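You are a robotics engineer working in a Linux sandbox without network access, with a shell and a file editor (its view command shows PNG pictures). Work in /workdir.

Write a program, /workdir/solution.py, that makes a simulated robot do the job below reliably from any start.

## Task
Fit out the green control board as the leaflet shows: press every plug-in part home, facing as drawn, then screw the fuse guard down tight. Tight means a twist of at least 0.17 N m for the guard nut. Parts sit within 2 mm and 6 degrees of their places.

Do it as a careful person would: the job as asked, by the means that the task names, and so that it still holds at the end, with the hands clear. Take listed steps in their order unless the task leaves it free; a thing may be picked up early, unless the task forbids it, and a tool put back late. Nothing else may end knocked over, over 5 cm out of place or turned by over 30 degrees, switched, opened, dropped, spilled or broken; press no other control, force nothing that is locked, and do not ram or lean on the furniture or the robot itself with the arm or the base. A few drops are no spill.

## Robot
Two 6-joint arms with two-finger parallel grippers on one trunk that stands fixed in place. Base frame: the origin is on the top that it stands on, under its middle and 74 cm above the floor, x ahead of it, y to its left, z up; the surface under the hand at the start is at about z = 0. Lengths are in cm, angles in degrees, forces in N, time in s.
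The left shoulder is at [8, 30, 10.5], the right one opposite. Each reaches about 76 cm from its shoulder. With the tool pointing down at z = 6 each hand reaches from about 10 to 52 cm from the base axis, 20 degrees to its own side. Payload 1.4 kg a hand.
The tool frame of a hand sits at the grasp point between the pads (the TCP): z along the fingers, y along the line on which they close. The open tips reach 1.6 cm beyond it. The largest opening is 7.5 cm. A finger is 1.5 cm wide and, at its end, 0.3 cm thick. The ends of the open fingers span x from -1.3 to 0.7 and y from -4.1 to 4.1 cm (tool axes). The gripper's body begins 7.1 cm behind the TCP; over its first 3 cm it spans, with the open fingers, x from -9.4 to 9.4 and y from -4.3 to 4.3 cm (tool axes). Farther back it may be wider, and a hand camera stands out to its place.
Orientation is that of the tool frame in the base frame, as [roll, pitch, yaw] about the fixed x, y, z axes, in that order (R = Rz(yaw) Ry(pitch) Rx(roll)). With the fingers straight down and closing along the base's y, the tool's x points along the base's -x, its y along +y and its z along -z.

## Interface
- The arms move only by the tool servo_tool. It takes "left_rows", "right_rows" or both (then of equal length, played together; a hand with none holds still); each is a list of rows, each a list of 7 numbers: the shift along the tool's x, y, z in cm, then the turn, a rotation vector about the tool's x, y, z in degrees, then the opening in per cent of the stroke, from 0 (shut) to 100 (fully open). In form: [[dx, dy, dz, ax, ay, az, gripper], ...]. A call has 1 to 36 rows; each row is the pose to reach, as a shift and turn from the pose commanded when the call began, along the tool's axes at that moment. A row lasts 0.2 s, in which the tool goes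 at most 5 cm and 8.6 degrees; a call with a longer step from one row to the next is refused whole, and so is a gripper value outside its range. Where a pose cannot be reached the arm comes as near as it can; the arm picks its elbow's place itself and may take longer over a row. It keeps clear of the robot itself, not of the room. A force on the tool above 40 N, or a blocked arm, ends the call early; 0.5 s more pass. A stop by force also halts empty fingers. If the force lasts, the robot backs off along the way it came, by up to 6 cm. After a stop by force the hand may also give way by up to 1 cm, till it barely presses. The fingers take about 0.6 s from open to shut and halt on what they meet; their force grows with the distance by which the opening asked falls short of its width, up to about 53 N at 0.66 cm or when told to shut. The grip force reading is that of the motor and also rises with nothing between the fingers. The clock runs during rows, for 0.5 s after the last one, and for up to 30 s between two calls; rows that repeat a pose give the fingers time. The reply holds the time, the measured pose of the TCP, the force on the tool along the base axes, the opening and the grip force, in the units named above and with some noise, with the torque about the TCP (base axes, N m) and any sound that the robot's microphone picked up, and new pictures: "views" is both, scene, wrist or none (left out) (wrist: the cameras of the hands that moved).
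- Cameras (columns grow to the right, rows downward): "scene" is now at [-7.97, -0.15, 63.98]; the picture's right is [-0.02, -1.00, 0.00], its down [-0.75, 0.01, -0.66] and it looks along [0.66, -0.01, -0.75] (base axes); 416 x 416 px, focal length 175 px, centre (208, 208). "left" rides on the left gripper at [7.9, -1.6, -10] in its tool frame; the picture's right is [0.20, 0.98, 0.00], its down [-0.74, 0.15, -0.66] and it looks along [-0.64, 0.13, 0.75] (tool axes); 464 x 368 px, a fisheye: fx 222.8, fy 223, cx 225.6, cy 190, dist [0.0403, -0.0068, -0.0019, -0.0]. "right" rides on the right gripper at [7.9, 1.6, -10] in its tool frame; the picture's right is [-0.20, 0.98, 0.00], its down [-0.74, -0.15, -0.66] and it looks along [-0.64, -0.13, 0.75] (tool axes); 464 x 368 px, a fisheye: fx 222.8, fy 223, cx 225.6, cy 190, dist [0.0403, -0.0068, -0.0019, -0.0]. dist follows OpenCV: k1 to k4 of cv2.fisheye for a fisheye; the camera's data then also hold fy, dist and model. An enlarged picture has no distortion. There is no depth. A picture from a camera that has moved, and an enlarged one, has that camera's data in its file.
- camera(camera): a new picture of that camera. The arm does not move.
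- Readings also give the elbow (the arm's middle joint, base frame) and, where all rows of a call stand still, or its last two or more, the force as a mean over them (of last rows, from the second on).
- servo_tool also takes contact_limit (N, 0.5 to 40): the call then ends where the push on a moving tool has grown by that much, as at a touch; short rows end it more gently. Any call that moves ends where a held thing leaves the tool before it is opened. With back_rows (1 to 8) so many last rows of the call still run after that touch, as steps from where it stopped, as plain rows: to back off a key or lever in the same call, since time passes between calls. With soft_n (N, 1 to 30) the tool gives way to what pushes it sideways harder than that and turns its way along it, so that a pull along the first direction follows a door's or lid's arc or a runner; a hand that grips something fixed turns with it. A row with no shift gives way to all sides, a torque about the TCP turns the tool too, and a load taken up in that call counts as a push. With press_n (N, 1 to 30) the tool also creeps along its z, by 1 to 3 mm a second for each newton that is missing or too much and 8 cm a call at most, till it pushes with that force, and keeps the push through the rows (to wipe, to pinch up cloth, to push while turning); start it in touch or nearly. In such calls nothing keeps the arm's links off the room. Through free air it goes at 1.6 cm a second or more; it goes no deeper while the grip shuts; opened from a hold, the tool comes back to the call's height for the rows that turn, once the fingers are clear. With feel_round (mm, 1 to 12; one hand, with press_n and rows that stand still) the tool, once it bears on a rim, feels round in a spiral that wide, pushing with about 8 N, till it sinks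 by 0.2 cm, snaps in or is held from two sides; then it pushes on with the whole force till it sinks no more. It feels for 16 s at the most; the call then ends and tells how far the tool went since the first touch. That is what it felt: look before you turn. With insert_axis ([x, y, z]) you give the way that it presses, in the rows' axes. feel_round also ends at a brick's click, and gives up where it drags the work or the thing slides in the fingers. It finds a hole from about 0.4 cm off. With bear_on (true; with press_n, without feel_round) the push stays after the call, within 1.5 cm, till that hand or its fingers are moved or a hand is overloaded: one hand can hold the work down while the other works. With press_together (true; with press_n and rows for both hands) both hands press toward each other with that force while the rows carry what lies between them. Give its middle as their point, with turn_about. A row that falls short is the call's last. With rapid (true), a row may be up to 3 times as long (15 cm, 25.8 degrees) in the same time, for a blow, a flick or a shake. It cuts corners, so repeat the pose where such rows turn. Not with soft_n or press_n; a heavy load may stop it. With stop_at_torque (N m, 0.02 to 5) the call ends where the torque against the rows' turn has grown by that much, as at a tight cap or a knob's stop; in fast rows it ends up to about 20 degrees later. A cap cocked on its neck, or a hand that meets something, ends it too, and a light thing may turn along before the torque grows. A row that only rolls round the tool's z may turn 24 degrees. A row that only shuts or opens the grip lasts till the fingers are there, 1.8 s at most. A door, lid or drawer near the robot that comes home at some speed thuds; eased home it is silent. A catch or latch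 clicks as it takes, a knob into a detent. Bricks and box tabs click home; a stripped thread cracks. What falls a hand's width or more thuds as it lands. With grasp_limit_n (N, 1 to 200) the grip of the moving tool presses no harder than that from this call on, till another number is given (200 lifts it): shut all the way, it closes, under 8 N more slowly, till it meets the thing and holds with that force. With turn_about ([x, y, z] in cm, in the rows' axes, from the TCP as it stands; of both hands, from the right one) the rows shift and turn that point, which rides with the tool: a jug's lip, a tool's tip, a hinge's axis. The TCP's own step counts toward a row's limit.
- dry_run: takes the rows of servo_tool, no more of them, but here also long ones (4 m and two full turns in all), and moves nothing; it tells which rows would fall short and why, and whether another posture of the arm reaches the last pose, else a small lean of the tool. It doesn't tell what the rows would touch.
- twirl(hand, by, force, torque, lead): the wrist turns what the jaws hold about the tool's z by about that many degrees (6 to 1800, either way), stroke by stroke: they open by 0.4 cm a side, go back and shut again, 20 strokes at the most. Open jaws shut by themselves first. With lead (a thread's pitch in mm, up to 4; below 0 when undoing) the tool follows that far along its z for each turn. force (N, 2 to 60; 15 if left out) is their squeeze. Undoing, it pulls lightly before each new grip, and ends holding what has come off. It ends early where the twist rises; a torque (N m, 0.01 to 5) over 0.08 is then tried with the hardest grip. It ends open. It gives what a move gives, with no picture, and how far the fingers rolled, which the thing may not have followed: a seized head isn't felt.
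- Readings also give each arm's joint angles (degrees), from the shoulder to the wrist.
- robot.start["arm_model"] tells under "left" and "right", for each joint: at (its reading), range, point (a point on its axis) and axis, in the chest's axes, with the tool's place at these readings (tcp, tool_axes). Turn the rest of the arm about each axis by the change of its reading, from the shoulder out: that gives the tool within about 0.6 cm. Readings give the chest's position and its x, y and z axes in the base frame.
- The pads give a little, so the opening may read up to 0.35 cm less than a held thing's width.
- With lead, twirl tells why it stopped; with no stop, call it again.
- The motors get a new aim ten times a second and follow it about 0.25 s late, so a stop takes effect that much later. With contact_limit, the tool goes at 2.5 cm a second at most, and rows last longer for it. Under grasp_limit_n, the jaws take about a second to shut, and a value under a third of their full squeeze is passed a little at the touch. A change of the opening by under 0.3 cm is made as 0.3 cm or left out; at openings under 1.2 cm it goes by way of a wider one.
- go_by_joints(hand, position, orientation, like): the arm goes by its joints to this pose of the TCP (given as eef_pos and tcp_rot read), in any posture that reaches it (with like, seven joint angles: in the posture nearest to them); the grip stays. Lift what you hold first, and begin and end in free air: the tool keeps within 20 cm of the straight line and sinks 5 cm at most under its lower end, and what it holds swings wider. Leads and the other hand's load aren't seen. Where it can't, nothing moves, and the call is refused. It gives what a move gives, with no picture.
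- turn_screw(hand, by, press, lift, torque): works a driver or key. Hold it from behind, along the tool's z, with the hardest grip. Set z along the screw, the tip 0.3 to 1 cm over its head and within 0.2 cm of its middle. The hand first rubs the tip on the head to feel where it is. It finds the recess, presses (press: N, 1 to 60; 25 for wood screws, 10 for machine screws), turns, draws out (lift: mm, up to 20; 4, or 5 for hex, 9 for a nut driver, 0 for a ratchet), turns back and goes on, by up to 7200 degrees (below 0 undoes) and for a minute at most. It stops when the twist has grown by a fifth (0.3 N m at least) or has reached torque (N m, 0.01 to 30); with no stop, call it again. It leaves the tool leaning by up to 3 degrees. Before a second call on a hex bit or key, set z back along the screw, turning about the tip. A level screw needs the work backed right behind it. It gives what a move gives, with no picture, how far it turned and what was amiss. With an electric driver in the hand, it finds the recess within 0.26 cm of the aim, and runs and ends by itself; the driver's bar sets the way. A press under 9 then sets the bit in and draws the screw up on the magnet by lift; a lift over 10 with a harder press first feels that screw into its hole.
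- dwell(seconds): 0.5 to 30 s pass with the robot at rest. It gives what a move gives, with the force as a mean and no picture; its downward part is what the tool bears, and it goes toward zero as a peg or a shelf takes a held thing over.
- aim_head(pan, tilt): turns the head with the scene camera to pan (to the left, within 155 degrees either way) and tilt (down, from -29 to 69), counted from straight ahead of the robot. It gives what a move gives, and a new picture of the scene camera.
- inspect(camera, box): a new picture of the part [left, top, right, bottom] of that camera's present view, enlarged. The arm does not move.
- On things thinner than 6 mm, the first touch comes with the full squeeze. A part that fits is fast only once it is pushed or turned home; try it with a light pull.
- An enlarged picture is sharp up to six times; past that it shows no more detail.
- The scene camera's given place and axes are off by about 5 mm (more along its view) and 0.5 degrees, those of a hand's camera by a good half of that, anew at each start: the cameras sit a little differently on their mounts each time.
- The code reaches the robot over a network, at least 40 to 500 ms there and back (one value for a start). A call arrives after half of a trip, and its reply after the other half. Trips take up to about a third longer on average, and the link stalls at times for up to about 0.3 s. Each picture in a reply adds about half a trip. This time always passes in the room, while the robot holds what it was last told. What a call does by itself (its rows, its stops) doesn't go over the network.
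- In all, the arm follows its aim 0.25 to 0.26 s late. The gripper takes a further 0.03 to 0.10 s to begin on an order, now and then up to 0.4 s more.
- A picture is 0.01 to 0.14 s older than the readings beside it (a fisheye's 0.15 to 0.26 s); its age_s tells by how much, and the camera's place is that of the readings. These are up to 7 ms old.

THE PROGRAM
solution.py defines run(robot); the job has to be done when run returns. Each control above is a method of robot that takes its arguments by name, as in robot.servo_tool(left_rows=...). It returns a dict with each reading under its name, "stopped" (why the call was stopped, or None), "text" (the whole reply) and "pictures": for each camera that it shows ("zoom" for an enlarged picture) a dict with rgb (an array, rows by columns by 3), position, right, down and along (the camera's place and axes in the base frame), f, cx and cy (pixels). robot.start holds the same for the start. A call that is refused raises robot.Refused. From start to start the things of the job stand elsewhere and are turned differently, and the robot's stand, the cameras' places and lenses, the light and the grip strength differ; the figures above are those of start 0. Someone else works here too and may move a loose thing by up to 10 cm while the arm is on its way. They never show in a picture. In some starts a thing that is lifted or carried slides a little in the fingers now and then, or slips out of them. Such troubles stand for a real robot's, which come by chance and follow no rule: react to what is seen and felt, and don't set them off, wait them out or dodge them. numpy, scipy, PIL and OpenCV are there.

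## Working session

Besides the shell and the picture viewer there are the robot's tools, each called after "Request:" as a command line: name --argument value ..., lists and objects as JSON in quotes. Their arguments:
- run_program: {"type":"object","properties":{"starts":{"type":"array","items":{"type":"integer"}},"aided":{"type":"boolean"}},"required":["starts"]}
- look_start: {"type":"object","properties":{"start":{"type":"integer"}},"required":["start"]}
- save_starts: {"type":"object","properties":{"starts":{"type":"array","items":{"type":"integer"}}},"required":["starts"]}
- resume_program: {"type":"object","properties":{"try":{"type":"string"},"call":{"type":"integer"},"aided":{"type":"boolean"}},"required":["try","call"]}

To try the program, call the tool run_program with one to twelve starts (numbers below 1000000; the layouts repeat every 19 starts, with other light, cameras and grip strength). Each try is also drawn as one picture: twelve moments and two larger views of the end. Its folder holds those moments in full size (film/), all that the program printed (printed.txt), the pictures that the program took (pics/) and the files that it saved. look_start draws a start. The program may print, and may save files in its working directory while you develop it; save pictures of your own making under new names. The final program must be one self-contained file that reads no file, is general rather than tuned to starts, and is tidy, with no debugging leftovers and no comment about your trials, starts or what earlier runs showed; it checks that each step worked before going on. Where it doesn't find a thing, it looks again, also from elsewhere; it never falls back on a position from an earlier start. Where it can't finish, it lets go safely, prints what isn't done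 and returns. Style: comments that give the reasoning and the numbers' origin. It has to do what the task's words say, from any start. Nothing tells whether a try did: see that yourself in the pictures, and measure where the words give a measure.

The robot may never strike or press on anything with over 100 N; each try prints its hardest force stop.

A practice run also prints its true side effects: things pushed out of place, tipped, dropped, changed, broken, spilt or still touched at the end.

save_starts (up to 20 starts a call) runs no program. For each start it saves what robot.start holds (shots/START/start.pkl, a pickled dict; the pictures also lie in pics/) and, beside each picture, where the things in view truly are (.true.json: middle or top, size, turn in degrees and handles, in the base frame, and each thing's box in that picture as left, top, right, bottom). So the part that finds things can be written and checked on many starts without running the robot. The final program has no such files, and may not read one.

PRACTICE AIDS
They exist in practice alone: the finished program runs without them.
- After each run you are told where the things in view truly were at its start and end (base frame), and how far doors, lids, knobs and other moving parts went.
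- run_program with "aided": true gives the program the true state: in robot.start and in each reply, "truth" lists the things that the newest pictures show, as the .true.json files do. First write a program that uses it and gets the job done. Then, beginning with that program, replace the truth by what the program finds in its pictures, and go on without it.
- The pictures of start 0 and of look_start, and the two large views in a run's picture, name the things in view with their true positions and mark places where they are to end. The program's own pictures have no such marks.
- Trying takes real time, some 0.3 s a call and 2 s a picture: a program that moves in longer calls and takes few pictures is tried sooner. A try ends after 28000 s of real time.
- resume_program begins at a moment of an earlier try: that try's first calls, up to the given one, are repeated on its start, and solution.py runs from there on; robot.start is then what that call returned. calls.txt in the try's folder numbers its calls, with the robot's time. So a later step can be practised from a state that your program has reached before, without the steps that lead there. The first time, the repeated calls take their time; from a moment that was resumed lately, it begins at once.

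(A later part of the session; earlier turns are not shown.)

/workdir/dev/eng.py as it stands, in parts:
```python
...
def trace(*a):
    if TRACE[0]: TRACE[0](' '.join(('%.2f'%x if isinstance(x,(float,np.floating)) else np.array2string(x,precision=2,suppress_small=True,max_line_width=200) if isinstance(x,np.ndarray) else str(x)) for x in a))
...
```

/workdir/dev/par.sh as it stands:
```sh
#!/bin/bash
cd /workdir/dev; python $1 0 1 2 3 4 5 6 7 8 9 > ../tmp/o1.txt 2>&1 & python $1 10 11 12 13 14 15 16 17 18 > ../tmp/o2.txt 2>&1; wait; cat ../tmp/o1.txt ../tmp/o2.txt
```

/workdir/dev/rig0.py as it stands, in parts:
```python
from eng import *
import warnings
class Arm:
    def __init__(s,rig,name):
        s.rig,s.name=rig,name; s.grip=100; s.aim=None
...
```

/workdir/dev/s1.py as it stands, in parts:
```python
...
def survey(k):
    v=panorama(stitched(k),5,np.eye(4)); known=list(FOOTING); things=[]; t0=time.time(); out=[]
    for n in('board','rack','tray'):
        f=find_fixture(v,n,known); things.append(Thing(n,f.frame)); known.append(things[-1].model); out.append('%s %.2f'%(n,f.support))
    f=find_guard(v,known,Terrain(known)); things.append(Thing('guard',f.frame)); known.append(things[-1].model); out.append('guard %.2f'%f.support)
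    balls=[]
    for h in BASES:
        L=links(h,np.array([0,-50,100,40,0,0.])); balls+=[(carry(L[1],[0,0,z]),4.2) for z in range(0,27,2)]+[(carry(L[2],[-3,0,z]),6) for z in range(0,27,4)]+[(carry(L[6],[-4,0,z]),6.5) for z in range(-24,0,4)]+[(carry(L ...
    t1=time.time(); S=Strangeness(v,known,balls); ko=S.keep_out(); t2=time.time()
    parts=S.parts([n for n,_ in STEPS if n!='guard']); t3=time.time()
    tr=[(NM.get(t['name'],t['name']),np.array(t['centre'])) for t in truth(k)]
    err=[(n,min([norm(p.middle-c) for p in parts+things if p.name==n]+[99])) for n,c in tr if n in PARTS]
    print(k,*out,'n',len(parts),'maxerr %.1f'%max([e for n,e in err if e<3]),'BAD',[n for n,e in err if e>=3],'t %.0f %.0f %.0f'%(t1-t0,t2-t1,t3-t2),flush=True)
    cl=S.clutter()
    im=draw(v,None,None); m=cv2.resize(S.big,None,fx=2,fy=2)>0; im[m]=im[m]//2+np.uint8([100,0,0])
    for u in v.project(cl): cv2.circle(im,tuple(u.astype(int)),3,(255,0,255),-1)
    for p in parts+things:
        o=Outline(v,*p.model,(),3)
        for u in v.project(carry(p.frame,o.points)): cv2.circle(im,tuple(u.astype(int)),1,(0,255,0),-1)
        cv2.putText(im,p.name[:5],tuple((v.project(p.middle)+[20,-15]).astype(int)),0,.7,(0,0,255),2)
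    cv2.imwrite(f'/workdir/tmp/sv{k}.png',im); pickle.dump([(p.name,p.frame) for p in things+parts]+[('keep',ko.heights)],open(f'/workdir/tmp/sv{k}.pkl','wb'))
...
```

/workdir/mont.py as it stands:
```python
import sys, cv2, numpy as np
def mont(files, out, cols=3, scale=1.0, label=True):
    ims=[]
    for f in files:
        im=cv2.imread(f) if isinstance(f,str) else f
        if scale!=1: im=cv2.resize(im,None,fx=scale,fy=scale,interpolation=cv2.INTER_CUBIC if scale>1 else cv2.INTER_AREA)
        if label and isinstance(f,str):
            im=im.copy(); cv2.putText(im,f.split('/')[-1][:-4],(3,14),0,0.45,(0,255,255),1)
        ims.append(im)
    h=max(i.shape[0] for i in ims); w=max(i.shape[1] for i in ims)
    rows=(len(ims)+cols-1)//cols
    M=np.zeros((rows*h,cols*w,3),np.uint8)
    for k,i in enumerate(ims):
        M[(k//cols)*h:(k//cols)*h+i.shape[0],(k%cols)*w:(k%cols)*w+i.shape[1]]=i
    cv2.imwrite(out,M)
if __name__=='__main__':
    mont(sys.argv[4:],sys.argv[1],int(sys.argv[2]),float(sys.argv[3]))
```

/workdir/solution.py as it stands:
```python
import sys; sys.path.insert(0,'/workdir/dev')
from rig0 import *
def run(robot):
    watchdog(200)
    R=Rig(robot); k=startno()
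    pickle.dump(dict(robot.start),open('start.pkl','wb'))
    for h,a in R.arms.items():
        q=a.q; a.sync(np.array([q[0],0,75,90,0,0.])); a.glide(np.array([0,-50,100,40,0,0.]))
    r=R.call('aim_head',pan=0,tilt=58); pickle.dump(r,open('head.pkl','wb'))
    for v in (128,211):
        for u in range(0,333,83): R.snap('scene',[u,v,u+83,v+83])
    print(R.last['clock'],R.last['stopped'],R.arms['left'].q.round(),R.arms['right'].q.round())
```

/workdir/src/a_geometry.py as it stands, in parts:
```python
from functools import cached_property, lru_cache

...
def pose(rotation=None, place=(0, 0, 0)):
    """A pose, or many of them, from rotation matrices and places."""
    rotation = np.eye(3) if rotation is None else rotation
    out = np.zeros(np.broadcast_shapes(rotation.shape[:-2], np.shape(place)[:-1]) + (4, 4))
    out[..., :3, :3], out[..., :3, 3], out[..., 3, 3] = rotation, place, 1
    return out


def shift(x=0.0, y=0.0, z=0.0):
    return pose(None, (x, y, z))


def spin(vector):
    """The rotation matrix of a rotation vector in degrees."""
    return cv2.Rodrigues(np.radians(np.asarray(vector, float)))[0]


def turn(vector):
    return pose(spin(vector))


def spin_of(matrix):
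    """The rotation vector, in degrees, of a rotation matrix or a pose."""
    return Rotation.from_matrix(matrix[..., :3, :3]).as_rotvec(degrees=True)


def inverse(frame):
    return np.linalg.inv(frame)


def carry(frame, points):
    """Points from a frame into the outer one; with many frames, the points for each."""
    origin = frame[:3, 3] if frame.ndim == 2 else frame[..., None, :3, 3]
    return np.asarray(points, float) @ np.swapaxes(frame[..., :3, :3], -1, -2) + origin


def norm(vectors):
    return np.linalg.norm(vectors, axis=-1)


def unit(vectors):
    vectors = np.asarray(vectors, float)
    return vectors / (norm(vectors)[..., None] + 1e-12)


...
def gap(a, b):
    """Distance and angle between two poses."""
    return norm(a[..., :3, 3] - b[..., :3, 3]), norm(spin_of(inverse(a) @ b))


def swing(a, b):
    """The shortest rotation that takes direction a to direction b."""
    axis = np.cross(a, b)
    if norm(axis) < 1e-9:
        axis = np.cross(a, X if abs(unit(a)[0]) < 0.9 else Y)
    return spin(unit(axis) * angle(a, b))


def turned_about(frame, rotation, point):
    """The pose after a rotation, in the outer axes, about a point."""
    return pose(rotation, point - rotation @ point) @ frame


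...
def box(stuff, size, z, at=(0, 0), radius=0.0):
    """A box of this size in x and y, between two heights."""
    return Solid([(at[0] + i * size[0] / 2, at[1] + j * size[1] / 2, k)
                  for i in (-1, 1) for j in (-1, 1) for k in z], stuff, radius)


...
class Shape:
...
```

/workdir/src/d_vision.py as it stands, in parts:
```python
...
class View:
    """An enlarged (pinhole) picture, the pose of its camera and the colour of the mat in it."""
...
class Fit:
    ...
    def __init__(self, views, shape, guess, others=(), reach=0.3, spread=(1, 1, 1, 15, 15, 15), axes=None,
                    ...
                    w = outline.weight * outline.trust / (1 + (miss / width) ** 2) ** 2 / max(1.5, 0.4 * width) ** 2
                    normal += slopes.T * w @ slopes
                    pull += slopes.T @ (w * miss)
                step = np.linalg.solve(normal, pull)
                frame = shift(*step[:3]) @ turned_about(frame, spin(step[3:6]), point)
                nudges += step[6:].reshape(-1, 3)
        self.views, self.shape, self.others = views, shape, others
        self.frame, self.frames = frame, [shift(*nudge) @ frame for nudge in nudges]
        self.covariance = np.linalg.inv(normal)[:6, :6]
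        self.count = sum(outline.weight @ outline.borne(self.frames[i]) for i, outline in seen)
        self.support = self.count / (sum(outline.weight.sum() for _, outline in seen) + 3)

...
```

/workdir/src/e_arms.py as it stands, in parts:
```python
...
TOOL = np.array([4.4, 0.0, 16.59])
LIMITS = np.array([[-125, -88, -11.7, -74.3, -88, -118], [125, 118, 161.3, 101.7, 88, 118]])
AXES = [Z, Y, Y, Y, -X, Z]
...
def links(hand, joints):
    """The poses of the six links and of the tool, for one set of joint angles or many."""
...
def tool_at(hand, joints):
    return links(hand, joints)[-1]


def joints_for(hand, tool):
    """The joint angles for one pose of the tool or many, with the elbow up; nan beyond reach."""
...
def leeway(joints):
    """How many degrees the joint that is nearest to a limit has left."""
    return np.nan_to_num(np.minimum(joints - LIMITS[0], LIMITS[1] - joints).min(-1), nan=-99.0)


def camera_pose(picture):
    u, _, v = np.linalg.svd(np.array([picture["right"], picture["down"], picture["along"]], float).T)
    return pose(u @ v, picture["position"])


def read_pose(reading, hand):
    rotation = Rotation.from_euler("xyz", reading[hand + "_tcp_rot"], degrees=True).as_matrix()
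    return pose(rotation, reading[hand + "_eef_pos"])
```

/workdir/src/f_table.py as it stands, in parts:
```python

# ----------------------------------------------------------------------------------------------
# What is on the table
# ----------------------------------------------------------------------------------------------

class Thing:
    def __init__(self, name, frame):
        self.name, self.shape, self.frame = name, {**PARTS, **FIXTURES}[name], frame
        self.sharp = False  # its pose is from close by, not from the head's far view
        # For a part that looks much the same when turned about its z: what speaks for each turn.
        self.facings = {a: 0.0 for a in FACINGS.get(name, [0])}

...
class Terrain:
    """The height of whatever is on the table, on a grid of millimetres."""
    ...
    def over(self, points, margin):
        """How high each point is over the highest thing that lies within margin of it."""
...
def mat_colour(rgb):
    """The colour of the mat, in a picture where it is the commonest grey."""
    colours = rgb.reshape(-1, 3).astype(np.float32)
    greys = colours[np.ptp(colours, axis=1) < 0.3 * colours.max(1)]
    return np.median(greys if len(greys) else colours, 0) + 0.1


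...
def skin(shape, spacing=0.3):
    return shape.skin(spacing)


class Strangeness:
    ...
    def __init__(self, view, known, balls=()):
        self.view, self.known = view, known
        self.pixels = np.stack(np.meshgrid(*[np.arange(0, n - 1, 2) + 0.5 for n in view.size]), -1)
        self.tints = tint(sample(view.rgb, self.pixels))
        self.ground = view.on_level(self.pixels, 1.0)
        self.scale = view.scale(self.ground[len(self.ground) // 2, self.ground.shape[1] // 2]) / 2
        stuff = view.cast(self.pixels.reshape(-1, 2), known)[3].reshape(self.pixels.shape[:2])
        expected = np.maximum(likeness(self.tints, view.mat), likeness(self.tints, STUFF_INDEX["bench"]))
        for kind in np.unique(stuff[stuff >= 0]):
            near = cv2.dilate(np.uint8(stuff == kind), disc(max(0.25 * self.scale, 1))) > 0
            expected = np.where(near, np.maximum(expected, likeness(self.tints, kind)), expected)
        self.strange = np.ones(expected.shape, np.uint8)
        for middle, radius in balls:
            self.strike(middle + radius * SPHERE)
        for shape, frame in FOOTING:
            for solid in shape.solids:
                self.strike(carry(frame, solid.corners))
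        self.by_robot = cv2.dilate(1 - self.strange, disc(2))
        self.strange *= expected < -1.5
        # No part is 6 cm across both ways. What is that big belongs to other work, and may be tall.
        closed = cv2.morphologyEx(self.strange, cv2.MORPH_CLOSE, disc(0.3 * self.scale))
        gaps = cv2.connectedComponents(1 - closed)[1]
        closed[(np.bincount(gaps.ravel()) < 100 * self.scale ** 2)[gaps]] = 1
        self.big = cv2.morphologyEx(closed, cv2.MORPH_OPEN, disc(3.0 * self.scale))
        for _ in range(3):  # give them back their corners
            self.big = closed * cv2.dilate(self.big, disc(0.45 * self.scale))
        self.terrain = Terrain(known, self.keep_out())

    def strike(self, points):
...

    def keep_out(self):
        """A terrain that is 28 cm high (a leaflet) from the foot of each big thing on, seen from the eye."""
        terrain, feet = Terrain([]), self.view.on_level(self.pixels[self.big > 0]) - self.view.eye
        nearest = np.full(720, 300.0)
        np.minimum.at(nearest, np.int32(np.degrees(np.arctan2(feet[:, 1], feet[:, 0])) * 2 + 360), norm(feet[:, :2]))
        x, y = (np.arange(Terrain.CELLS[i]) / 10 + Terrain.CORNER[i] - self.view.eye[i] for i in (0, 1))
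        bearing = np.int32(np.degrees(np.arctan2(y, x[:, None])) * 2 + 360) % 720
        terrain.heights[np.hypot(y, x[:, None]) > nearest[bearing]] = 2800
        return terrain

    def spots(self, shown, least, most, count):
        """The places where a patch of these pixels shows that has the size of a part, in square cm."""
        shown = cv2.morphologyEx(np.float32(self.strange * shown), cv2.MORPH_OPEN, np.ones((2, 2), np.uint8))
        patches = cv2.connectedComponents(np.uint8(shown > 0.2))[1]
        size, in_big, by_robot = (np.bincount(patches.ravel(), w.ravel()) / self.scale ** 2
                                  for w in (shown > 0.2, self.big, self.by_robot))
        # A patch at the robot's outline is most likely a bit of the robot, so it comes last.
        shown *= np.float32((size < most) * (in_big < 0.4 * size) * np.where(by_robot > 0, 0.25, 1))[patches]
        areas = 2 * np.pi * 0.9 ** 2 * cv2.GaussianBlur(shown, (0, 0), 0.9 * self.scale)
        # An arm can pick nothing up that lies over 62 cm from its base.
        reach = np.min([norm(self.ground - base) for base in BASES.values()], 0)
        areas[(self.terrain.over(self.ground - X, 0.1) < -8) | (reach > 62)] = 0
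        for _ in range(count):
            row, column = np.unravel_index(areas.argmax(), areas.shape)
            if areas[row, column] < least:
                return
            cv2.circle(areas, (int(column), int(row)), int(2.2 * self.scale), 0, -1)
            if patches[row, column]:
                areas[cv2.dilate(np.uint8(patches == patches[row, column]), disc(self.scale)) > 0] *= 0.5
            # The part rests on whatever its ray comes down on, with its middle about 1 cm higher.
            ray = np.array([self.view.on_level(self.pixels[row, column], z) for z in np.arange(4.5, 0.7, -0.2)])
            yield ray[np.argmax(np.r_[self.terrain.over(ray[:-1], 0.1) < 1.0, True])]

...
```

```bash
cd /workdir
python - <<'E'
p='src/f_table.py'; s=open(p).read()
s=s.replace('''        """A terrain that is 28 cm high (a leaflet) from the foot of each big thing on, seen from the eye."""''','''        """A terrain that rises steeply to 28 cm (a leaflet) from the foot of each big thing on, seen from the eye."""''')
s=s.replace('''        terrain.heights[np.hypot(y, x[:, None]) > nearest[bearing]] = 2800
''','''        terrain.heights[:] = 100 * np.clip(3.5 * (np.hypot(y, x[:, None]) - nearest[bearing]), 0, 28)
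''')
s=s.replace('''        self.terrain = Terrain(known, self.keep_out())
''','''        self.keep_out = self.behind_big()
        self.terrain = Terrain(known, self.keep_out)
''').replace("def keep_out(self)","def behind_big(self)").replace("self.ground - X, 0.1) < -8)","self.ground, 0.1) < -9)")
s=s.replace('''        self.sharp = False  # its pose is from close by, not from the head's far view
''','''        self.sharp = False  # its pose is from close by, not from the head's far view
        self.loose = name in PARTS  # it is a part that isn't fitted yet
''')
s=s.replace('''

# ----------------------------------------------------------------------------------------------
# Finding things in a view''','''
    def room(self, points, margins, low=0.0):
        """How much room sets of points have, up to the widest margin. Below them, low cm count as more room."""
        return np.max([np.minimum(m, self.over(points, m).min(-1) + low) for m in margins], 0)


# ----------------------------------------------------------------------------------------------
# Finding things in a view''')
open(p,'w').write(s)
p='dev/s1.py'; s=open(p).read(); s=s.replace("S.keep_out()","S.keep_out"); open(p,'w').write(s)
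p='src/e_arms.py'; s=open(p).read()
s=s.replace('''LIMITS = np.array([[-125, -88, -11.7,''','''# The elbow is kept bent by 14 degrees or more, as a straight arm can't be steered outward.
LIMITS = np.array([[-125, -88, 14,''')
s=s.replace('''# ----------------------------------------------------------------------------------------------
# The arms' geo''','''

# ----------------------------------------------------------------------------------------------
# The arms' geo''',1)
open(p,'w').write(s)
p='src/a_geometry.py'; s=open(p).read()
s=s.replace('''def turned_about(''','''def between(a, b, shares):
    """Poses on the straight way from one to another."""
    turns = Rotation.from_rotvec(np.outer(shares, spin_of(inverse(a) @ b)), degrees=True).as_matrix()
    return pose(a[:3, :3] @ turns, a[:3, 3] + np.outer(shares, b[:3, 3] - a[:3, 3]))


def turned_about(''')
s=s.replace("from functools import","import warnings\nfrom dataclasses import dataclass\nfrom functools import")
open(p,'w').write(s)
E
cat > src/g_room.py <<'E'


# ----------------------------------------------------------------------------------------------
# The room that the hands and arms take
# ----------------------------------------------------------------------------------------------

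# Palm, motor, camera stalk and camera, as boxes in the tool's frame that serve for either hand.
BODY = np.array([((-9.6, -4.4, -9.2), (0.9, 4.4, -6.0)), ((-8, -3.6, -20), (-0.8, 3.6, -9)),
                 ((-1, -2.6, -12.8), (9, 2.6, -11.3)), ((6.5, -3.7, -12.7), (10.7, 3.7, -8.2))])
# Balls round the arm: the link that carries each, its place on that link and its radius.
BALLS = [*[(1, (0, 0, z), 4.6) for z in (2, 6, 10, 14, 18, 22)], (2, (0, 0, 0), 6.5),
         *[(2, (0.17 * z - 4.3, 0, z), 5.5) for z in (2, 7, 12, 17)], (2, (0, 0, 21), 4.5),
         (3, (0, 0, 0), 4.5), *[(4, (x, 0, 0), 4.0) for x in (-4.5, 0, 4.5)]]
RADII = np.array([radius for _, _, radius in BALLS])
UPPER, LOWER = slice(0, 11), slice(7, None)


def fin(z):
    """A finger's back edge, inner face and outer face at these z."""
    return [np.interp(-z, -FIN[:, 0], FIN[:, i]) for i in (1, 2, 3)]


def on_pad(x, z):
    """How far inside the outline of a finger's pad a place is."""
    return np.minimum(np.minimum(FIN_FRONT - x, 0.78 * (x - fin(z)[0])), TIP - z)


def hand_clearance(points, shut, wide):
    """How far points in a tool's frame are from that hand, while its fingers go between two openings."""
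    x, y, z = np.moveaxis(points, -1, 0)
    across = np.maximum(shut / 2 - np.abs(y), np.abs(y) - wide / 2 - fin(z)[2])
    room = np.maximum(np.maximum(-on_pad(x, z), FIN[-1, 0] - z), across)
    for low, high in BODY:
        sides = [np.maximum(a - v, v - b) for v, a, b in zip((x, y, z), low, high)]
        room = np.minimum(room, np.maximum(np.maximum(sides[0], sides[1]), sides[2]))
    return room


def fin_points(heights, spacing):
    """Points on the outer faces and the edges of the shut fingers, each with the side that it is on."""
    points = []
    for z in heights:
        back, inner, outer = fin(z)
        row = np.linspace(back, FIN_FRONT, int((FIN_FRONT - back) / spacing) + 2)
        points += [(x, outer, z) for x in row] + [(x, inner, z) for x in (row if z == TIP else row[[0, -1]])]
    return np.array([(x, side * y, z, side) for side in (-1, 1) for x, y, z in points])


def body_points(spacing):
    points = Shape([box("finger", (b - a)[:2], (a[2], b[2]), (a + b)[:2] / 2) for a, b in BODY]).skin(spacing)
    return np.c_[points, np.zeros(len(points))]


ENDS = fin_points([TIP, 0.4, -1.2], 9)
TIPS = fin_points(np.linspace(TIP, -2.2, 10), 0.5)
REST = np.vstack([fin_points([-3, -3.9, -4.7, -5.4], 1.1), body_points(2.6)])
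WHOLE = np.vstack([fin_points([TIP, 0.4, -0.8, -2], 1.1), REST])


def hand_points(points, opening):
    """Those points with the fingers this far open; for many openings, a set for each."""
    return points[:, :3] + np.multiply.outer(np.multiply.outer(np.asarray(opening) / 2, points[:, 3]), Y)


class Bulk:
    """An arm in one posture or many, with what its hand holds (points in the tool's frame)."""

    def __init__(self, hand, joints, opening, load=np.zeros((0, 3))):
        frames = links(hand, joints)
        self.tool, self.opening = frames[-1], opening
        self.balls = np.concatenate([carry(frames[link], [place]) for link, place, _ in BALLS], -2)
        self.points = carry(self.tool, np.vstack([hand_points(WHOLE, opening), load]))

    def from_balls(self, balls, radii):
        squares = ((self.points ** 2).sum(-1)[..., None] + (balls ** 2).sum(-1)[..., None, :]
                   - 2 * self.points @ np.swapaxes(balls, -1, -2))
        return (np.sqrt(np.maximum(squares.min(-2), 0)) - radii).min(-1)

    def room(self, terrain, other=None):
        """The room, up to 2.5 cm, to what is on the table, to its own upper parts and to the other arm."""
        rooms = [terrain.room(self.points, (0.5, 1.2, 2.5)), self.from_balls(self.balls[..., UPPER, :], RADII[UPPER]),
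                 (terrain.over(self.balls[..., LOWER, :], 5.0) - RADII[LOWER]).min(-1)]
        if other is not None:
            apart = norm(self.balls[..., None, :] - other.balls[..., None, :, :]) - RADII[:, None] - RADII
            rooms += [apart.min((-1, -2)), self.from_balls(other.balls, RADII), other.from_balls(self.balls, RADII)]
            rooms += [hand_clearance(carry(inverse(a.tool), b.points), a.opening, a.opening).min(-1)
                      for a, b in ((self, other), (other, self))]
        return np.min(rooms, 0)
E
cat > src/h_motion.py <<'E'


# ----------------------------------------------------------------------------------------------
# Moving an arm
# ----------------------------------------------------------------------------------------------

# Friction lets each joint trail its aim by about this many degrees, and its gears have some play.
BAND = np.array([0.45, 1.3, 1.1, 1.4, 1.0, 1.0])
PLAY = np.array([0.19, 0.09, 0.04, 0.06, 0.1, 0.1])
# Raised and folded back, out of the head's view of the table and of the other arm's way.
AWAY = np.array([0.0, -40, 85, 10, 0, 0])
# Everything of the job is lower than this, so a hand that stays above it knocks nothing over.
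CEILING = 7.5


class Trouble(Exception):
    """A step didn't go as meant. The job then looks again and tries anew."""


def eased(count):
    shares = np.arange(1, count + 1) / count
    return 0.5 * shares + 0.25 * (1 - np.cos(np.pi * shares))


class Link:
    """The robot, with the last readings that it gave."""

    def __init__(self, robot):
        self.robot, self.reply = robot, robot.start

    def call(self, name, **arguments):
        try:
            reply = getattr(self.robot, name)(**arguments)
        except self.robot.Refused as refusal:
            raise Trouble(f"{name} was refused: {refusal}") from refusal
        if "left_eef_pos" in reply:
            self.reply = reply
        return reply

    def enlarge(self, camera, frame):
        return self.call("inspect", camera=camera, box=[float(edge) for edge in frame])["pictures"]["zoom"]


class Arm:
    """Joint angles come in three kinds: aim (as commanded), read (as the motors tell) and joints (as they are)."""

    def __init__(self, link, name):
        self.link, self.name, self.lens = link, name, link.reply["pictures"][name]
        self.given_mount = inverse(read_pose(link.reply, name)) @ camera_pose(self.lens)
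        self.mount, self.offsets, self.grey = self.given_mount, np.zeros(6), mat_colour(self.lens["rgb"])
        self.aim, self.aim_known, self.opening = self.read, False, STROKE
        self.held, self.grasp = None, None

    @property
    def read(self):
        return joints_for(self.name, read_pose(self.link.reply, self.name))

    @property
    def joints(self):
        read = self.read
        return read + self.offsets - PLAY * np.clip((self.aim - read) / (0.85 * BAND), -1, 1)

    @property
    def tool(self):
        return tool_at(self.name, self.joints)

    @property
    def camera(self):
        return self.tool @ self.mount

    @property
    def width(self):
        return self.link.reply[self.name + "_gripper_width"]

    @property
    def force(self):
        return np.array(self.link.reply[self.name + "_wrist_force"])

    @property
    def fingers(self):
        return fingers(round(self.width * 20) / 20), self.tool

    @property
    def load(self):
        """The pose of what it holds."""
        return self.tool @ inverse(self.grasp.frame)

    def bulk(self, joints=None):
        load = carry(inverse(self.grasp.frame), skin(self.held.shape, 1.5)) if self.held else np.zeros((0, 3))
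        return Bulk(self.name, self.joints if joints is None else joints, max(self.width, self.opening), load)

    def look(self, point, half):
        """An enlarged view of what lies within half (cm) of a point."""
        lens, (x, y, z) = self.lens, carry(inverse(self.camera), point)
        off = np.arctan2(np.hypot(x, y), z)
        radius = lens["f"] * off * np.polyval([*lens["dist"][::-1], 1], off ** 2)
        size = np.array(lens["rgb"].shape[1::-1])
        # Past six times, an enlarged picture shows no more.
        half = np.clip(lens["f"] * np.arctan(half / norm([x, y, z])), size[0] / 12, 0.4 * size[1])
        middle = np.clip([lens["cx"], lens["cy"]] + radius * unit([x, y]), half + 1, size - half - 1)
        return View(self.link.enlarge(self.name, [*middle - half, *middle + half]), self.camera, self.grey)

    def check(self, reply):
        """After a stop or a row that fell short, the robot aims at about where the arm has got to."""
        amiss = reply["stopped"] or next((key for key in reply if "out of reach" in key), None)
        if amiss:
            self.aim, self.aim_known = self.read, False
            raise Trouble(f"the {self.name} arm stopped: {amiss}")

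    def play(self, path, **options):
        """Aim at these joint angles, one row for each."""
        path = np.array(path)
        if np.isnan(path).any():
            raise Trouble(f"the {self.name} arm can't reach that far")
        steps = inverse(tool_at(self.name, self.aim)) @ tool_at(self.name, path)
        rows = np.c_[steps[:, :3, 3], spin_of(steps), np.full(len(path), 100 * self.opening / STROKE)]
        reply = self.link.call("servo_tool", **{self.name + "_rows": rows.round(4).tolist()}, **options)
        self.aim = path[-1]
        self.check(reply)

    def grip(self, opening):
        self.opening = float(np.clip(opening, 0, STROKE))
        self.play([self.aim])

    def find_aim(self):
        """Rows count from the robot's own aim, so when that is in doubt, give it a new one outright."""
        aim = self.read
        tool = tool_at(self.name, aim)
        with warnings.catch_warnings():
            warnings.simplefilter("ignore")  # of gimbal lock, which does no harm here
            angles = Rotation.from_matrix(tool[:3, :3]).as_euler("xyz", degrees=True)
        reply = self.link.call("go_by_joints", hand=self.name, position=tool[:3, 3].tolist(), orientation=angles.tolist())
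        self.aim, self.aim_known = aim, True
        self.check(reply)

    def rows_to(self, aim, pace, least=1):
        """The fewest eased rows to an aim, with each at most pace times as long as a plain row may be."""
        for count in range(least, 36):
            path = self.aim + np.outer([0, *eased(count)], aim - self.aim)
            tools = tool_at(self.name, path)
            far, turned = gap(tools[:-1], tools[1:])
            if max(far.max() / 5, turned.max() / 8.6) < pace:
                break
        return list(path[1:])

    def glide(self, joints):
        """Go briskly and straight in joint space. One call may not turn the tool by half a turn."""
        start, end = self.aim, joints - self.offsets
        tools = tool_at(self.name, np.linspace(start, end, 20))
        parts = int(gap(tools[:-1], tools[1:])[1].sum() / 170) + 1
        for aim in np.linspace(start, end, parts + 1)[1:]:
            self.play(self.rows_to(aim, 2.3, 2) + [aim], rapid=True)

    def route(self, goal, terrain, other):
        """Joint angles to go through, with 2.2 cm of room save near the ends; None if none are found."""
        start = self.joints
        ends = self.bulk(np.array([start, goal]))
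        at_ends, lowest = ends.room(terrain, other), ends.points[..., 2].min(1)

        def clear(a, b):
            bulk = self.bulk(np.linspace(a, b, int(np.abs(b - a) @ [1, 1, 0.8, 0.5, 0.4, 0.2] / 3) + 3))
            far = norm(bulk.tool[:, None, :3, 3] - ends.tool[:, :3, 3])
            high = bulk.points[..., 2].min(1) >= np.minimum((lowest - 0.3 + 0.4 * far).min(1), CEILING)
            return high.all() and (bulk.room(terrain, other) >= np.minimum((at_ends - 0.3 + 0.15 * far).min(1), 2.2)).all()

        def raised(joints, by):
            return np.clip(joints - [0, by, 0, 0, 0, 0], LIMITS[0] + 4, LIMITS[1] - 4)

        def backed(joints, by):
            return joints_for(self.name, tool_at(self.name, joints) @ shift(z=-by))

        random = np.random.default_rng(1)
        outs, ins = ([vias for vias in ([], [raised(j, 12)], [backed(j, 6)], [raised(j, 28)],
                                        [backed(j, 6), raised(backed(j, 6), 20)])
                      if all(leeway(via) > 2 for via in vias)] for j in (start, goal))
        middles = [[]] + [[raised((start + goal) / 2, by)] for by in (15, 35)] + [[AWAY]] + [
            [raised((start + goal) / 2 + random.normal(size=6) * [25, 15, 20, 25, 20, 20], 25)] for _ in range(8)]
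        ways = [[start, *out, *middle, *back[::-1], goal] for out in outs for middle in middles for back in ins]
        known = {}
        for way in sorted(ways, key=len):
            for a, b in zip(way, way[1:]):
                key = a.tobytes() + b.tobytes()
                if key not in known:
                    known[key] = clear(a, b)
                if not known[key]:
                    break
            else:
                return way[1:]
        return None

    def settle(self, tool, onward, within):
        """Come to a pose, within so many cm, with each joint's friction taken up the way that it goes on.

        A joint that is nudged sticks and then jumps, but after the same run-up it stops at the same
        place. So it takes the run-up again, with the aim trimmed by what it missed.
        """
        goal = joints_for(self.name, tool)
        way = np.where(joints_for(self.name, onward) < goal, -1, 1)
        aim = goal - self.offsets + way * (0.9 * BAND + PLAY)
        for _ in range(4):
            back = aim - 2.6 * way * BAND
            self.play(self.rows_to(back, 0.5, 2) + [back + share * (aim - back) for share in eased(4)] + [aim])
            miss = carry(inverse(self.tool), carry(tool, [TIP * Z])[0]) - TIP * Z
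            trace("settle", self.name, miss, gap(self.tool, tool)[1])
            # A miss along the way on does no harm.
            ahead = unit(carry(inverse(tool), onward[:3, 3]))
            if norm(miss - 0.7 * (miss @ ahead) * ahead) < within and gap(self.tool, tool)[1] < 12 * within:
                break
            aim = aim + 0.9 * (goal - self.joints)

    def slide(self, tool, step=0.7):
        """Go straight to a pose, by about step (cm) a row. Joints that reverse have their friction taken up first."""
        start, lag = self.tool, self.aim - self.read
        far, turned = gap(start, tool)
        path = joints_for(self.name, between(start, tool, eased(min(int(max(far / step, turned / 4)) + 2, 30))))
        move = path[-1] - self.joints
        reverse = (np.sign(move) * lag < 0.4 * BAND) & (np.abs(move) > 0.12)
        trims = np.where(reverse, np.sign(move) * (0.9 * BAND + PLAY) - self.offsets, self.aim - self.joints)
        first = self.rows_to(self.joints + trims, 0.9) if reverse.any() else []
        self.play([*first, *path + trims, path[-1] + trims])

    def lean(self, by):
        """Move the aim by a vector. Against something firm, the soft arm then pushes that way, by 4 to 8 N a cm."""
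        tool = tool_at(self.name, self.aim)
        self.play(joints_for(self.name, between(tool, shift(*by) @ tool, [*eased(int(norm(by) / 0.6) + 2), 1])))

    def relax(self):
        """Stop pushing, and stay."""
        self.play(self.rows_to(self.read, 0.25, 2))
E
```

```text
(no output)
```

```bash
cd /workdir; python - <<'E'
import pickle
d=pickle.load(open('shots/0/start.pkl','rb')); print([k for k in d]); p=d['pictures']['left']; print({k:(v if k!='rgb' else v.shape) for k,v in p.items()})
E
cat dev/t10.py | head -40; cat solution.py | head -30
```

```text
['stopped', 'text', 'clock', 'left_eef_pos', 'left_tcp_rot', 'left_wrist_force', 'left_moment', 'left_gripper_width', 'left_finger_force', 'left_joint angles', 'left_elbow', 'right_eef_pos', 'right_tcp_rot', 'right_wrist_force', 'right_moment', 'right_gripper_width', 'right_finger_force', 'right_joint angles', 'right_elbow', 'chest position', 'chest axes', 'head pan, tilt', 'pictures', 'arm_model']
{'position': array([32.01, 27.71, 21.62]), 'right': array([-0.2114,  0.9772, -0.019 ]), 'down': array([0.7357, 0.1719, 0.6551]), 'along': array([ 0.6434,  0.1245, -0.7553]), 'f': 222.8, 'cx': 225.6, 'cy': 190.0, 'fy': 223.0, 'dist': array([ 0.0403, -0.0068, -0.0019, -0.    ]), 'model': 'fisheye', 'age_s': 0.186, 'rgb': (368, 464, 3)}
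from models0 import *
from scipy.optimize import least_squares
D=[o for o in pickle.load(open('/workdir/tmp/cal.pkl','rb')) if o['support']>.55 and o['count']>120]
BL=np.array([.19,.09,.04,.06,.1,.1])
for o in D: o['q']=joints_for(o['h'],o['read']); o['q']=o['q']-BL*np.clip((o['aim']-o['q'])/[.4,1,1,1.2,.8,.8],-1,1)
CAL={}
for k in(0,19,38,57):
    E=[o for o in D if o['k']==k]; hs=sorted({o['h'] for o in E}); n=12
    def res(x,raw=False):
        Bd=pose(spin(x[2]*Z-92*Z),[31.3+x[0],-3.8+x[1],0]); R=[]
        for o in E:
            p=x[3+n*hs.index(o['h']):][:n]
            C=tool_at(o['h'],o['q']+p[6:])@o['mount']@pose(spin(p[3:6]),p[:3]); S=Bd@o['cam']; pt=[0,0,16]
            R.append(np.r_[carry(C,pt)-carry(S,pt),spin_of(C[:3,:3]@S[:3,:3].T)])
        R=np.array(R)
        if raw: return R
        return np.r_[(R/[.07,.07,.07,.2,.2,.2]).ravel(),*[x[3+n*i:][:12]/[.3,.3,.3,.3,.3,.3,2,2,2,2,2,2] for i in range(len(hs))]]
    r=least_squares(res,np.zeros(3+n*len(hs)),loss='soft_l1',max_nfev=15); print(k,len(E),np.sqrt((res(r.x,True)**2).mean(0)),r.x[:3])
    for i,h in enumerate(hs):
        p=r.x[3+n*i:][:n]; m=[o for o in E if o['h']==h][0]['mount']; CAL[k,h]=(m,m@pose(spin(p[3:6]),p[:3]),p[6:]); print('  ',h,p.round(2),CAL[k,h][1][:3,3])
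pickle.dump(CAL,open('/workdir/tmp/CAL.pkl','wb'))
ims=[];G=[]
st=pickle.load(open('/workdir/runs/009_start57/start.pkl','rb'))
for f in sorted(glob.glob('/workdir/runs/007_start57/p*.pkl')):
    p=pickle.load(open(f,'rb')); h=p['cam']
    if p['box'] is None or h=='scene': continue
    v=View(p,CAL[57,h][1],devgrey(st['pictures'][h]['rgb'])); w=p['read'][h+'_gripper_width']
    ims.append(draw(v,fingers(PF,w),np.eye(4),gamma=.5)); G.append((v,w))
st=pickle.load(open('/workdir/runs/009_start0/start.pkl','rb')); n=len(ims); H=[]
for f in sorted(glob.glob('/workdir/runs/007_start0/p*.pkl')):
    p=pickle.load(open(f,'rb')); h=p['cam']
    if p['box'] is None or h!='right': continue
    T={a:tool_at(a,joints_for(a,read_pose(p['read'],a))+CAL[0,a][2]) for a in('left','right')}
    v=View(p,T['right']@CAL[0,h][1],devgrey(st['pictures'][h]['rgb'])); w=p['read']['left_gripper_width']
    ims.append(draw(v,fingers(PF,w),T['left'],gamma=.5)); H.append((v,w,T))
pickle.dump((G,H),open('/workdir/tmp/fing.pkl','wb')); print(n,len(ims))
mont(ims[:n][:8]+ims[n:][:10],'/workdir/tmp/a.png',6,.68)
import sys; sys.path.insert(0,'/workdir/dev')
from rig0 import *
def run(robot):
    watchdog(200)
    R=Rig(robot); k=startno()
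    pickle.dump(dict(robot.start),open('start.pkl','wb'))
    for h,a in R.arms.items():
        q=a.q; a.sync(np.array([q[0],0,75,90,0,0.])); a.glide(np.array([0,-50,100,40,0,0.]))
    r=R.call('aim_head',pan=0,tilt=58); pickle.dump(r,open('head.pkl','wb'))
    for v in (128,211):
        for u in range(0,333,83): R.snap('scene',[u,v,u+83,v+83])
    print(R.last['clock'],R.last['stopped'],R.arms['left'].q.round(),R.arms['right'].q.round())
```

```bash
cd /workdir; python - <<'E'
p='src/g_room.py'; s=open(p).read()
s=s.replace("def room(self, terrain, other=None):","def room(self, terrain, other=None, hands=True):")
s=s.replace('''            rooms += [hand_clearance(''','''        if other is not None and hands:
            rooms += [hand_clearance(''')
open(p,'w').write(s)
p='src/a_geometry.py'; s=open(p).read()
s=s.replace("from dataclasses import dataclass","from dataclasses import dataclass, replace")
open(p,'w').write(s)
E
cat > src/i_plan.py <<'E'


# ----------------------------------------------------------------------------------------------
# Planning how to hold a part. Costs are in points; a hand-over counts as much as a poor grasp.
# ----------------------------------------------------------------------------------------------

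HAND_OVER = 4.0
OTHER = {"left": "right", "right": "left"}


@dataclass
class Grasp:
    """One way to hold a part or, with arrays, many."""
    frame: np.ndarray  # the tool's pose in the part's frame
    centre: np.ndarray  # the middle of what the pads touch, in the part's frame
    width: np.ndarray
    wide: np.ndarray  # the opening to come and go with
    dip: np.ndarray  # how far the tips reach past the nearest point of the part
    cost: np.ndarray

    def __getitem__(self, index):
        return Grasp(*(np.asarray(field)[index] for field in vars(self).values()))

    @staticmethod
    def joined(batches):
        return Grasp(*(np.concatenate(fields) for fields in zip(*(vars(batch).values() for batch in batches))))


def faces(shape, axis):
    """The shape as two pads see it that close along an axis, in cells of a millimetre.

    Gives the cells' places, how far out the shape reaches in each toward either pad, and the same for
    only those faces that may be squeezed: the flats of its body, and not pins, loop or antenna.
    """
    points = skin(shape, 0.09)
    out = np.outer([1, -1], points @ axis)
    firm = np.zeros(out.shape, bool)
    for solid in shape.solids:
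        if np.ptp(solid.corners, axis=0).prod() > 0.8:
            inside = (points @ solid.planes[:, :3].T + solid.planes[:, 3]).max(1) < 0.02
            firm |= inside & (out > np.outer([1, -1], solid.corners @ axis).max(1, keepdims=True) - 0.03)
    plane = swing(Z, axis)[:, :2]
    cells, index = np.unique(np.round(points @ plane / 0.1), axis=0, return_inverse=True)
    reach, flats = np.full((2, 2, len(cells)), -9.0)
    for side in (0, 1):
        np.maximum.at(reach[side], index, out[side])
        np.maximum.at(flats[side], index[firm[side]], out[side, firm[side]])
    return 0.1 * cells @ plane.T, reach, flats


@lru_cache(None)
def grasps(name):
    """All sound ways to hold a part, in steps of 15 degrees and 3 mm."""
    shape, batches = PARTS[name], []
    axes = {"guard": [Y], "nut": [Z] + [r @ X for r in TURNS[1:12:2]]}
    for axis in axes.get("nut" if name == "standoff" else name, [X, Y, Z]):
        cells, reach, flats = faces(shape, axis)
        for flip, tilt in ((flip, tilt) for flip in (1, -1) for tilt in range(0, 360, 15)):
            along = spin(tilt * axis) @ (X if abs(axis[2]) > 0.5 else -Z)
            if name == "guard" and abs(along[2]) < 0.8:
                continue
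            rotation = np.column_stack([np.cross(flip * axis, along), flip * axis, along])
            x, z = cells @ rotation[:, 0], cells @ along
            count = min(int(np.ptp(x) / 0.6) + 1, 8)
            aside, dip = (a.ravel() for a in np.meshgrid(np.arange(-count, count + 1) * 0.3, np.arange(0.55, 2.7, 0.3)))
            tx, tz = shape.middle @ rotation[:, 0] + aside, z.min() + dip - TIP
            depth = on_pad(x - tx[:, None], z - tz[:, None])
            # Whatever comes within a millimetre of the pads may end up between them.
            outmost = np.where(depth[:, None] > -0.1, reach, -9).max(2)
            touch = (depth > 0) & (flats >= outmost[..., None] - 0.04).all(1)
            weights = touch / np.maximum(touch.sum(1, keepdims=True), 1)
            cx, cz = weights @ x, weights @ z
            # The patch should lie well inside the pad, and be wide enough that the part can't swivel.
            hold = on_pad(cx - tx, cz - tz)
            spread = np.sqrt(np.maximum(weights @ (x * x + z * z) - cx ** 2 - cz ** 2, 0))
            middle = flip * (outmost[:, 0] - outmost[:, 1]) / 2
            centre = np.c_[cx, middle, cz] @ rotation.T
            cost = (4 * np.maximum(0.42 - hold, 0) + 4 * np.maximum(0.45 - spread, 0)
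                    + 0.4 * norm(np.cross(centre - shape.middle, axis)))
            batch = Grasp(pose(rotation, np.c_[tx, middle, tz] @ rotation.T), centre, outmost.sum(1),
                          np.maximum(outmost.sum(1) + 0.9, 1.7), dip, cost)
            batches.append(batch[(touch.sum(1) > 8) & (hold > 0.17) & (spread > 0.2)])
    return Grasp.joined(batches)


def likeliest(costs, count, noise=2.0):
    """The indices of some of the cheapest, shuffled a little so that they aren't all alike."""
    order = np.argsort(costs + np.random.default_rng(count).uniform(0, noise, len(costs)))[:count]
    return order[np.isfinite(costs[order])]


def grasp_costs(hand, frames, holds, terrain, costs, lift):
    """What it costs to have these grasps on a part at the best of some poses, and which pose that is.

    The hand has to be able to back off along its fingers, and to rise by lift. Tips that brush
    what is under them do no harm, so 1.5 mm less room will do there than beside them.
    """
    tools = (frames[:, None] @ holds.frame).reshape(-1, 4, 4)
    costs = np.where(tools[:, 2, 2] < -0.55, costs.ravel(), np.inf)
    tried = np.flatnonzero(np.isfinite(costs))
    tools, held = tools[tried], holds[tried % len(holds.cost)]
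    backed = tools @ pose(None, np.outer(-held.dip - 3, Z))
    free = np.min([leeway(joints_for(hand, t)) for t in (tools, backed, shift(z=lift) @ tools)], 0)
    clear = terrain.over(carry(tools, hand_points(ENDS, held.wide)), 0.1).min(-1) > 0
    guess = np.where(clear & (free > 3), costs[tried] + 0.15 * np.maximum(14 - free, 0), np.inf)
    best = likeliest(guess, 2000)
    tools, held = tools[best], held[best]
    tips = np.min([terrain.room(carry(tools, hand_points(TIPS, opening)), (0.1, 0.2, 0.3, 0.5), 0.15)
                   for opening in (held.width, held.wide)], 0)
    rest = terrain.room(carry(tools, hand_points(REST, held.wide)), (0.5, 1.2))
    costs = np.full(len(costs), np.inf)
    costs[tried[best]] = np.where((tips > 0.09) & (rest > 0.4), guess[best] + 16 * (0.5 - tips) ** 2 + 1.2 - rest, np.inf)
    costs = costs.reshape(len(frames), -1)
    return costs.min(0), costs.argmin(0)


def slant(frames, holds):
    """How many degrees the tool leans from straight down."""
    return np.degrees(np.arccos(np.clip(-(frames[:, None] @ holds.frame)[..., 2, 2], -1, 1)))


def pick_costs(hand, thing, holds, terrain):
    frames = thing.frame[None]
    return grasp_costs(hand, frames, holds, terrain, holds.cost + (slant(frames, holds) / 45) ** 2, 3)[0]


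def seat_costs(hand, name, seats, holds, terrain):
    """A push should go along the fingers and through the part's middle. A nut has to lie on the tool's axis."""
    lean = slant(seats, holds)
    costs = holds.cost + (lean / 24) ** 2 + 1.5 * norm(holds.centre[:, :2])
    if name == "nut":
        off = norm(carry(inverse(holds.frame), [PARTS[name].middle])[:, 0, :2])
        costs = np.where((lean < 8) & (off < 0.25), costs + 4 * off, np.inf)
    return grasp_costs(hand, seats, holds, terrain, np.where(lean < 40, costs, np.inf), entry(name) + 2)


def entry(name):
    """How high over its seat a part is when it first meets its socket or stud."""
    return {"standoff": STUD_TOP - PCB_TOP, "guard": STUD_TOP - PCB_TOP - 3.4,
            "nut": STUD_TOP - PCB_TOP - 3.8}.get(name, -PINS[0])


def pair_costs(first, second):
    """For each of some grasps and each of some others: the cost of having both hands on the part at once."""
    i, j = np.nonzero(first.frame[:, :3, 2] @ second.frame[:, :3, 2].T < 0.3)
    for points in (ENDS, np.vstack([TIPS, REST])):
        room = np.min([hand_clearance(carry(inverse(a.frame) @ b.frame, hand_points(points, b.width)),
                                      a.width[:, None], a.wide[:, None]).min(-1, initial=9)
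                       for a, b in ((first[i], second[j]), (second[j], first[i]))], 0)
        i, j, room = (a[room > 0.17] for a in (i, j, room))
    costs = np.full((len(first.cost), len(second.cost)), np.inf)
    costs[i, j] = HAND_OVER + 14 * np.maximum(0.55 - room, 0) ** 2
    return costs


def chains(holds, starts, ends):
    """Ways from a first grasp to a last, as lists of (hand, index), the cheapest first.

    starts and ends give each hand's cost for each grasp. A tool can lean only some 35 degrees near
    the table, so a part that lies the wrong way up goes from hand to hand, once or twice.
    """
    found = []
    for hand in BASES:
        costs = starts[hand] + ends[hand]
        found += [(costs[i], [(hand, i)]) for i in likeliest(costs, 12, 0.2)]
    for twice in (False, True):
        if min([cost for cost, _ in found], default=99) < (1 + twice) * HAND_OVER + 3:
            break
        for hand, other in OTHER.items():
            first = likeliest(starts[hand], 30 if twice else 80)
            middle = likeliest(holds.cost, 200, 8.0) if twice else likeliest(ends[other], 4000 // max(len(first), 8))
            last = likeliest(ends[hand], 40) if twice else middle
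            if not len(first) or not len(last):
                continue
            costs = starts[hand][first, None] + pair_costs(holds[first], holds[middle])
            if twice:
                onward = pair_costs(holds[middle], holds[last]) + ends[hand][last]
                costs += holds.cost[middle] + onward.min(1)
            else:
                costs += ends[other][middle]
            for i, j in zip(*np.unravel_index(likeliest(costs.ravel(), 25, 0.8), costs.shape)):
                chain = [(hand, first[i]), (other, middle[j])]
                found.append((costs[i, j], chain + [(hand, last[onward[j].argmin()])] if twice else chain))
    return sorted(found, key=lambda pair: pair[0])


ROTATIONS = Rotation.random(30000, np.random.default_rng(2)).as_matrix()


@lru_cache(None)
def offering_poses(hand):
    """Poses of the tool between the arms, low enough that a part which slips doesn't fall far."""
    tools = pose(ROTATIONS, np.random.default_rng(3).uniform((15, -15, 10), (42, 15, 24), (len(ROTATIONS), 3)))
    return tools[np.minimum(*[leeway(joints_for(hand, tools @ shift(z=z))) for z in (0, -5)]) > 8]


def meeting(hand, offered, taken, terrain):
    """The joint angles at which a hand can offer a part to the other one; None if there are none."""
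    tools = offering_poses(hand)
    theirs = tools @ inverse(offered.frame) @ taken.frame
    joints = [joints_for(hand, tools), joints_for(OTHER[hand], theirs),
              joints_for(OTHER[hand], theirs @ shift(z=-taken.dip - 3))]
    free = np.min([leeway(j) for j in joints], 0)
    costs = np.where(free > 7, 0.1 * np.maximum(22 - free, 0) + 0.08 * tools[:, 2, 3], np.inf)
    for i in likeliest(costs, 25, 0.3):
        giver, taker = Bulk(hand, joints[0][i], offered.wide), Bulk(OTHER[hand], np.array(joints)[1:, i], taken.wide)
        high = min(giver.points[..., 2].min(), taker.points[..., 2].min()) > CEILING
        if high and giver.room(terrain) > 2 and (taker.room(terrain, giver, hands=False) > 2).all():
            return joints[0][i]
    return None


def lookouts(arm, point, distance, lean):
    """Joint angles at which the hand's camera sees a point from this far, from up to lean off upright.

    Also gives the ways in which it then looks. The point shows in the picture's upper half, clear
    of the fingers.
    """
    rays = ROTATIONS @ unit([0, -0.38, 1])
    steep = -rays[:, 2] > np.cos(np.radians(lean))
    joints = joints_for(arm.name, pose(ROTATIONS[steep], point - distance * rays[steep]) @ inverse(arm.mount))
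    free = leeway(joints) > 6
    return joints[free], rays[steep][free]
E
cat > src/j_calibration.py <<'E'


# ----------------------------------------------------------------------------------------------
# Calibration
# ----------------------------------------------------------------------------------------------

class Calibration:
    """Each joint reads up to 3 degrees off, and each camera sits a few millimetres off its given place.

    Pictures of the board from many postures, and of the fingers, tell both, and where the board is.
    """

    def __init__(self, arms, board):
        self.arms, self.board, self.first_guess = arms, board, board.frame
        self.sightings, self.values = [], np.zeros(6 + 12 * len(arms))

    def add(self, arm, fit, joints=None):
        """A fit of the board, seen from these joint angles, or else of the hand's own fingers."""
        floor = np.diag([0.04] * 3 + [0.12] * 3) ** 2
        weights = np.linalg.inv(np.linalg.cholesky(4 * fit.covariance + floor))
        read = None if joints is None else joints - arm.offsets
        self.sightings.append((arm, read, inverse(fit.views[0].camera) @ fit.frame, fit, weights))

    def unpack(self, values):
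        board = shift(*values[:3]) @ turned_about(self.first_guess, spin(values[3:6]), self.first_guess[:3, 3])
        return board, {arm: (v[:6], arm.given_mount @ pose(spin(v[9:]), v[6:9]))
                       for arm, v in zip(self.arms, values[6:].reshape(-1, 12))}

    def misses(self, values):
        board, arms = self.unpack(values)
        # The board lies flat on the table; the other spreads are those that the robot's data give.
        misses = [values / ([3, 3, 0.03, 0.05, 0.05, 3] + ([2] * 6 + [0.3] * 6) * len(arms))]
        for arm, (offsets, mount) in arms.items():
            own = [sighting for sighting in self.sightings if sighting[0] is arm]
            tools = tool_at(arm.name, np.reshape([AWAY if s[1] is None else s[1] for s in own], (-1, 6)) + offsets)
            for (_, read, seen, fit, weights), tool in zip(own, tools):
                error = fit.frame @ inverse(tool if read is None else board) @ tool @ mount @ seen @ inverse(fit.frame)
                turned = np.degrees(cv2.Rodrigues(error[:3, :3])[0].ravel())
                misses.append(weights @ np.r_[carry(error, fit.pivot) - fit.pivot, turned])
        return np.concatenate(misses)

    def solve(self):
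        self.values = least_squares(self.misses, self.values, loss="soft_l1", f_scale=2, max_nfev=6).x
        self.board.frame, arms = self.unpack(self.values)
        for arm, (offsets, mount) in arms.items():
            arm.offsets, arm.mount = offsets, mount
        trace("calibration", np.sqrt((self.misses(self.values)[30:] ** 2).mean()), self.values)
E
python - <<'E'
p='/workdir/src/d_vision.py'; s=open(p).read()
s=s.replace('''        self.covariance = np.linalg.inv(normal)[:6, :6]
''','''        self.pivot, self.covariance = carry(frame, pivot), np.linalg.inv(normal)[:6, :6]
''')
open(p,'w').write(s)
E
cat > dev/g1.py <<'E'
from eng import *
for n in ['yellow fuse','driver','relay','arming plug','radio','processor','standoff','guard','nut']:
    t=time.time(); G=grasps(n); print(n,len(G.cost),np.unique(G.width.round(1)),np.percentile(G.cost,[0,10,50,90]),'%.1f s'%(time.time()-t))
print(len(ENDS),len(TIPS),len(REST),len(WHOLE))
E
cd dev; python g1.py
```

```text
yellow fuse 6173 [0.9 2.1 2.9] [0.002 0.137 0.437 1.723] 0.2 s
driver 4343 [1.6 1.7 1.8 2.  2.6] [0.022 0.046 0.604 1.775] 0.2 s
relay 8483 [2.5 2.8] [0.05  0.254 0.541 1.917] 0.4 s
arming plug 6358 [1.4 1.8 2.6] [0.004 0.092 0.35  1.794] 0.2 s
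radio 6973 [1.5 2.2 3.4] [0.004 0.19  0.539 1.927] 0.3 s
processor 2700 [0.2 1.2 1.8 2.2 4.4] [0.198 0.412 0.876 2.036] 0.5 s
standoff 16684 [1.3 3.4] [0.    0.078 0.416 1.622] 0.4 s
guard 616 [4.2] [0.005 0.135 0.609 1.242] 0.1 s
nut 10825 [1.5 2.3] [0.002 0.234 0.614 1.605] 0.3 s
24 186 242 286
```

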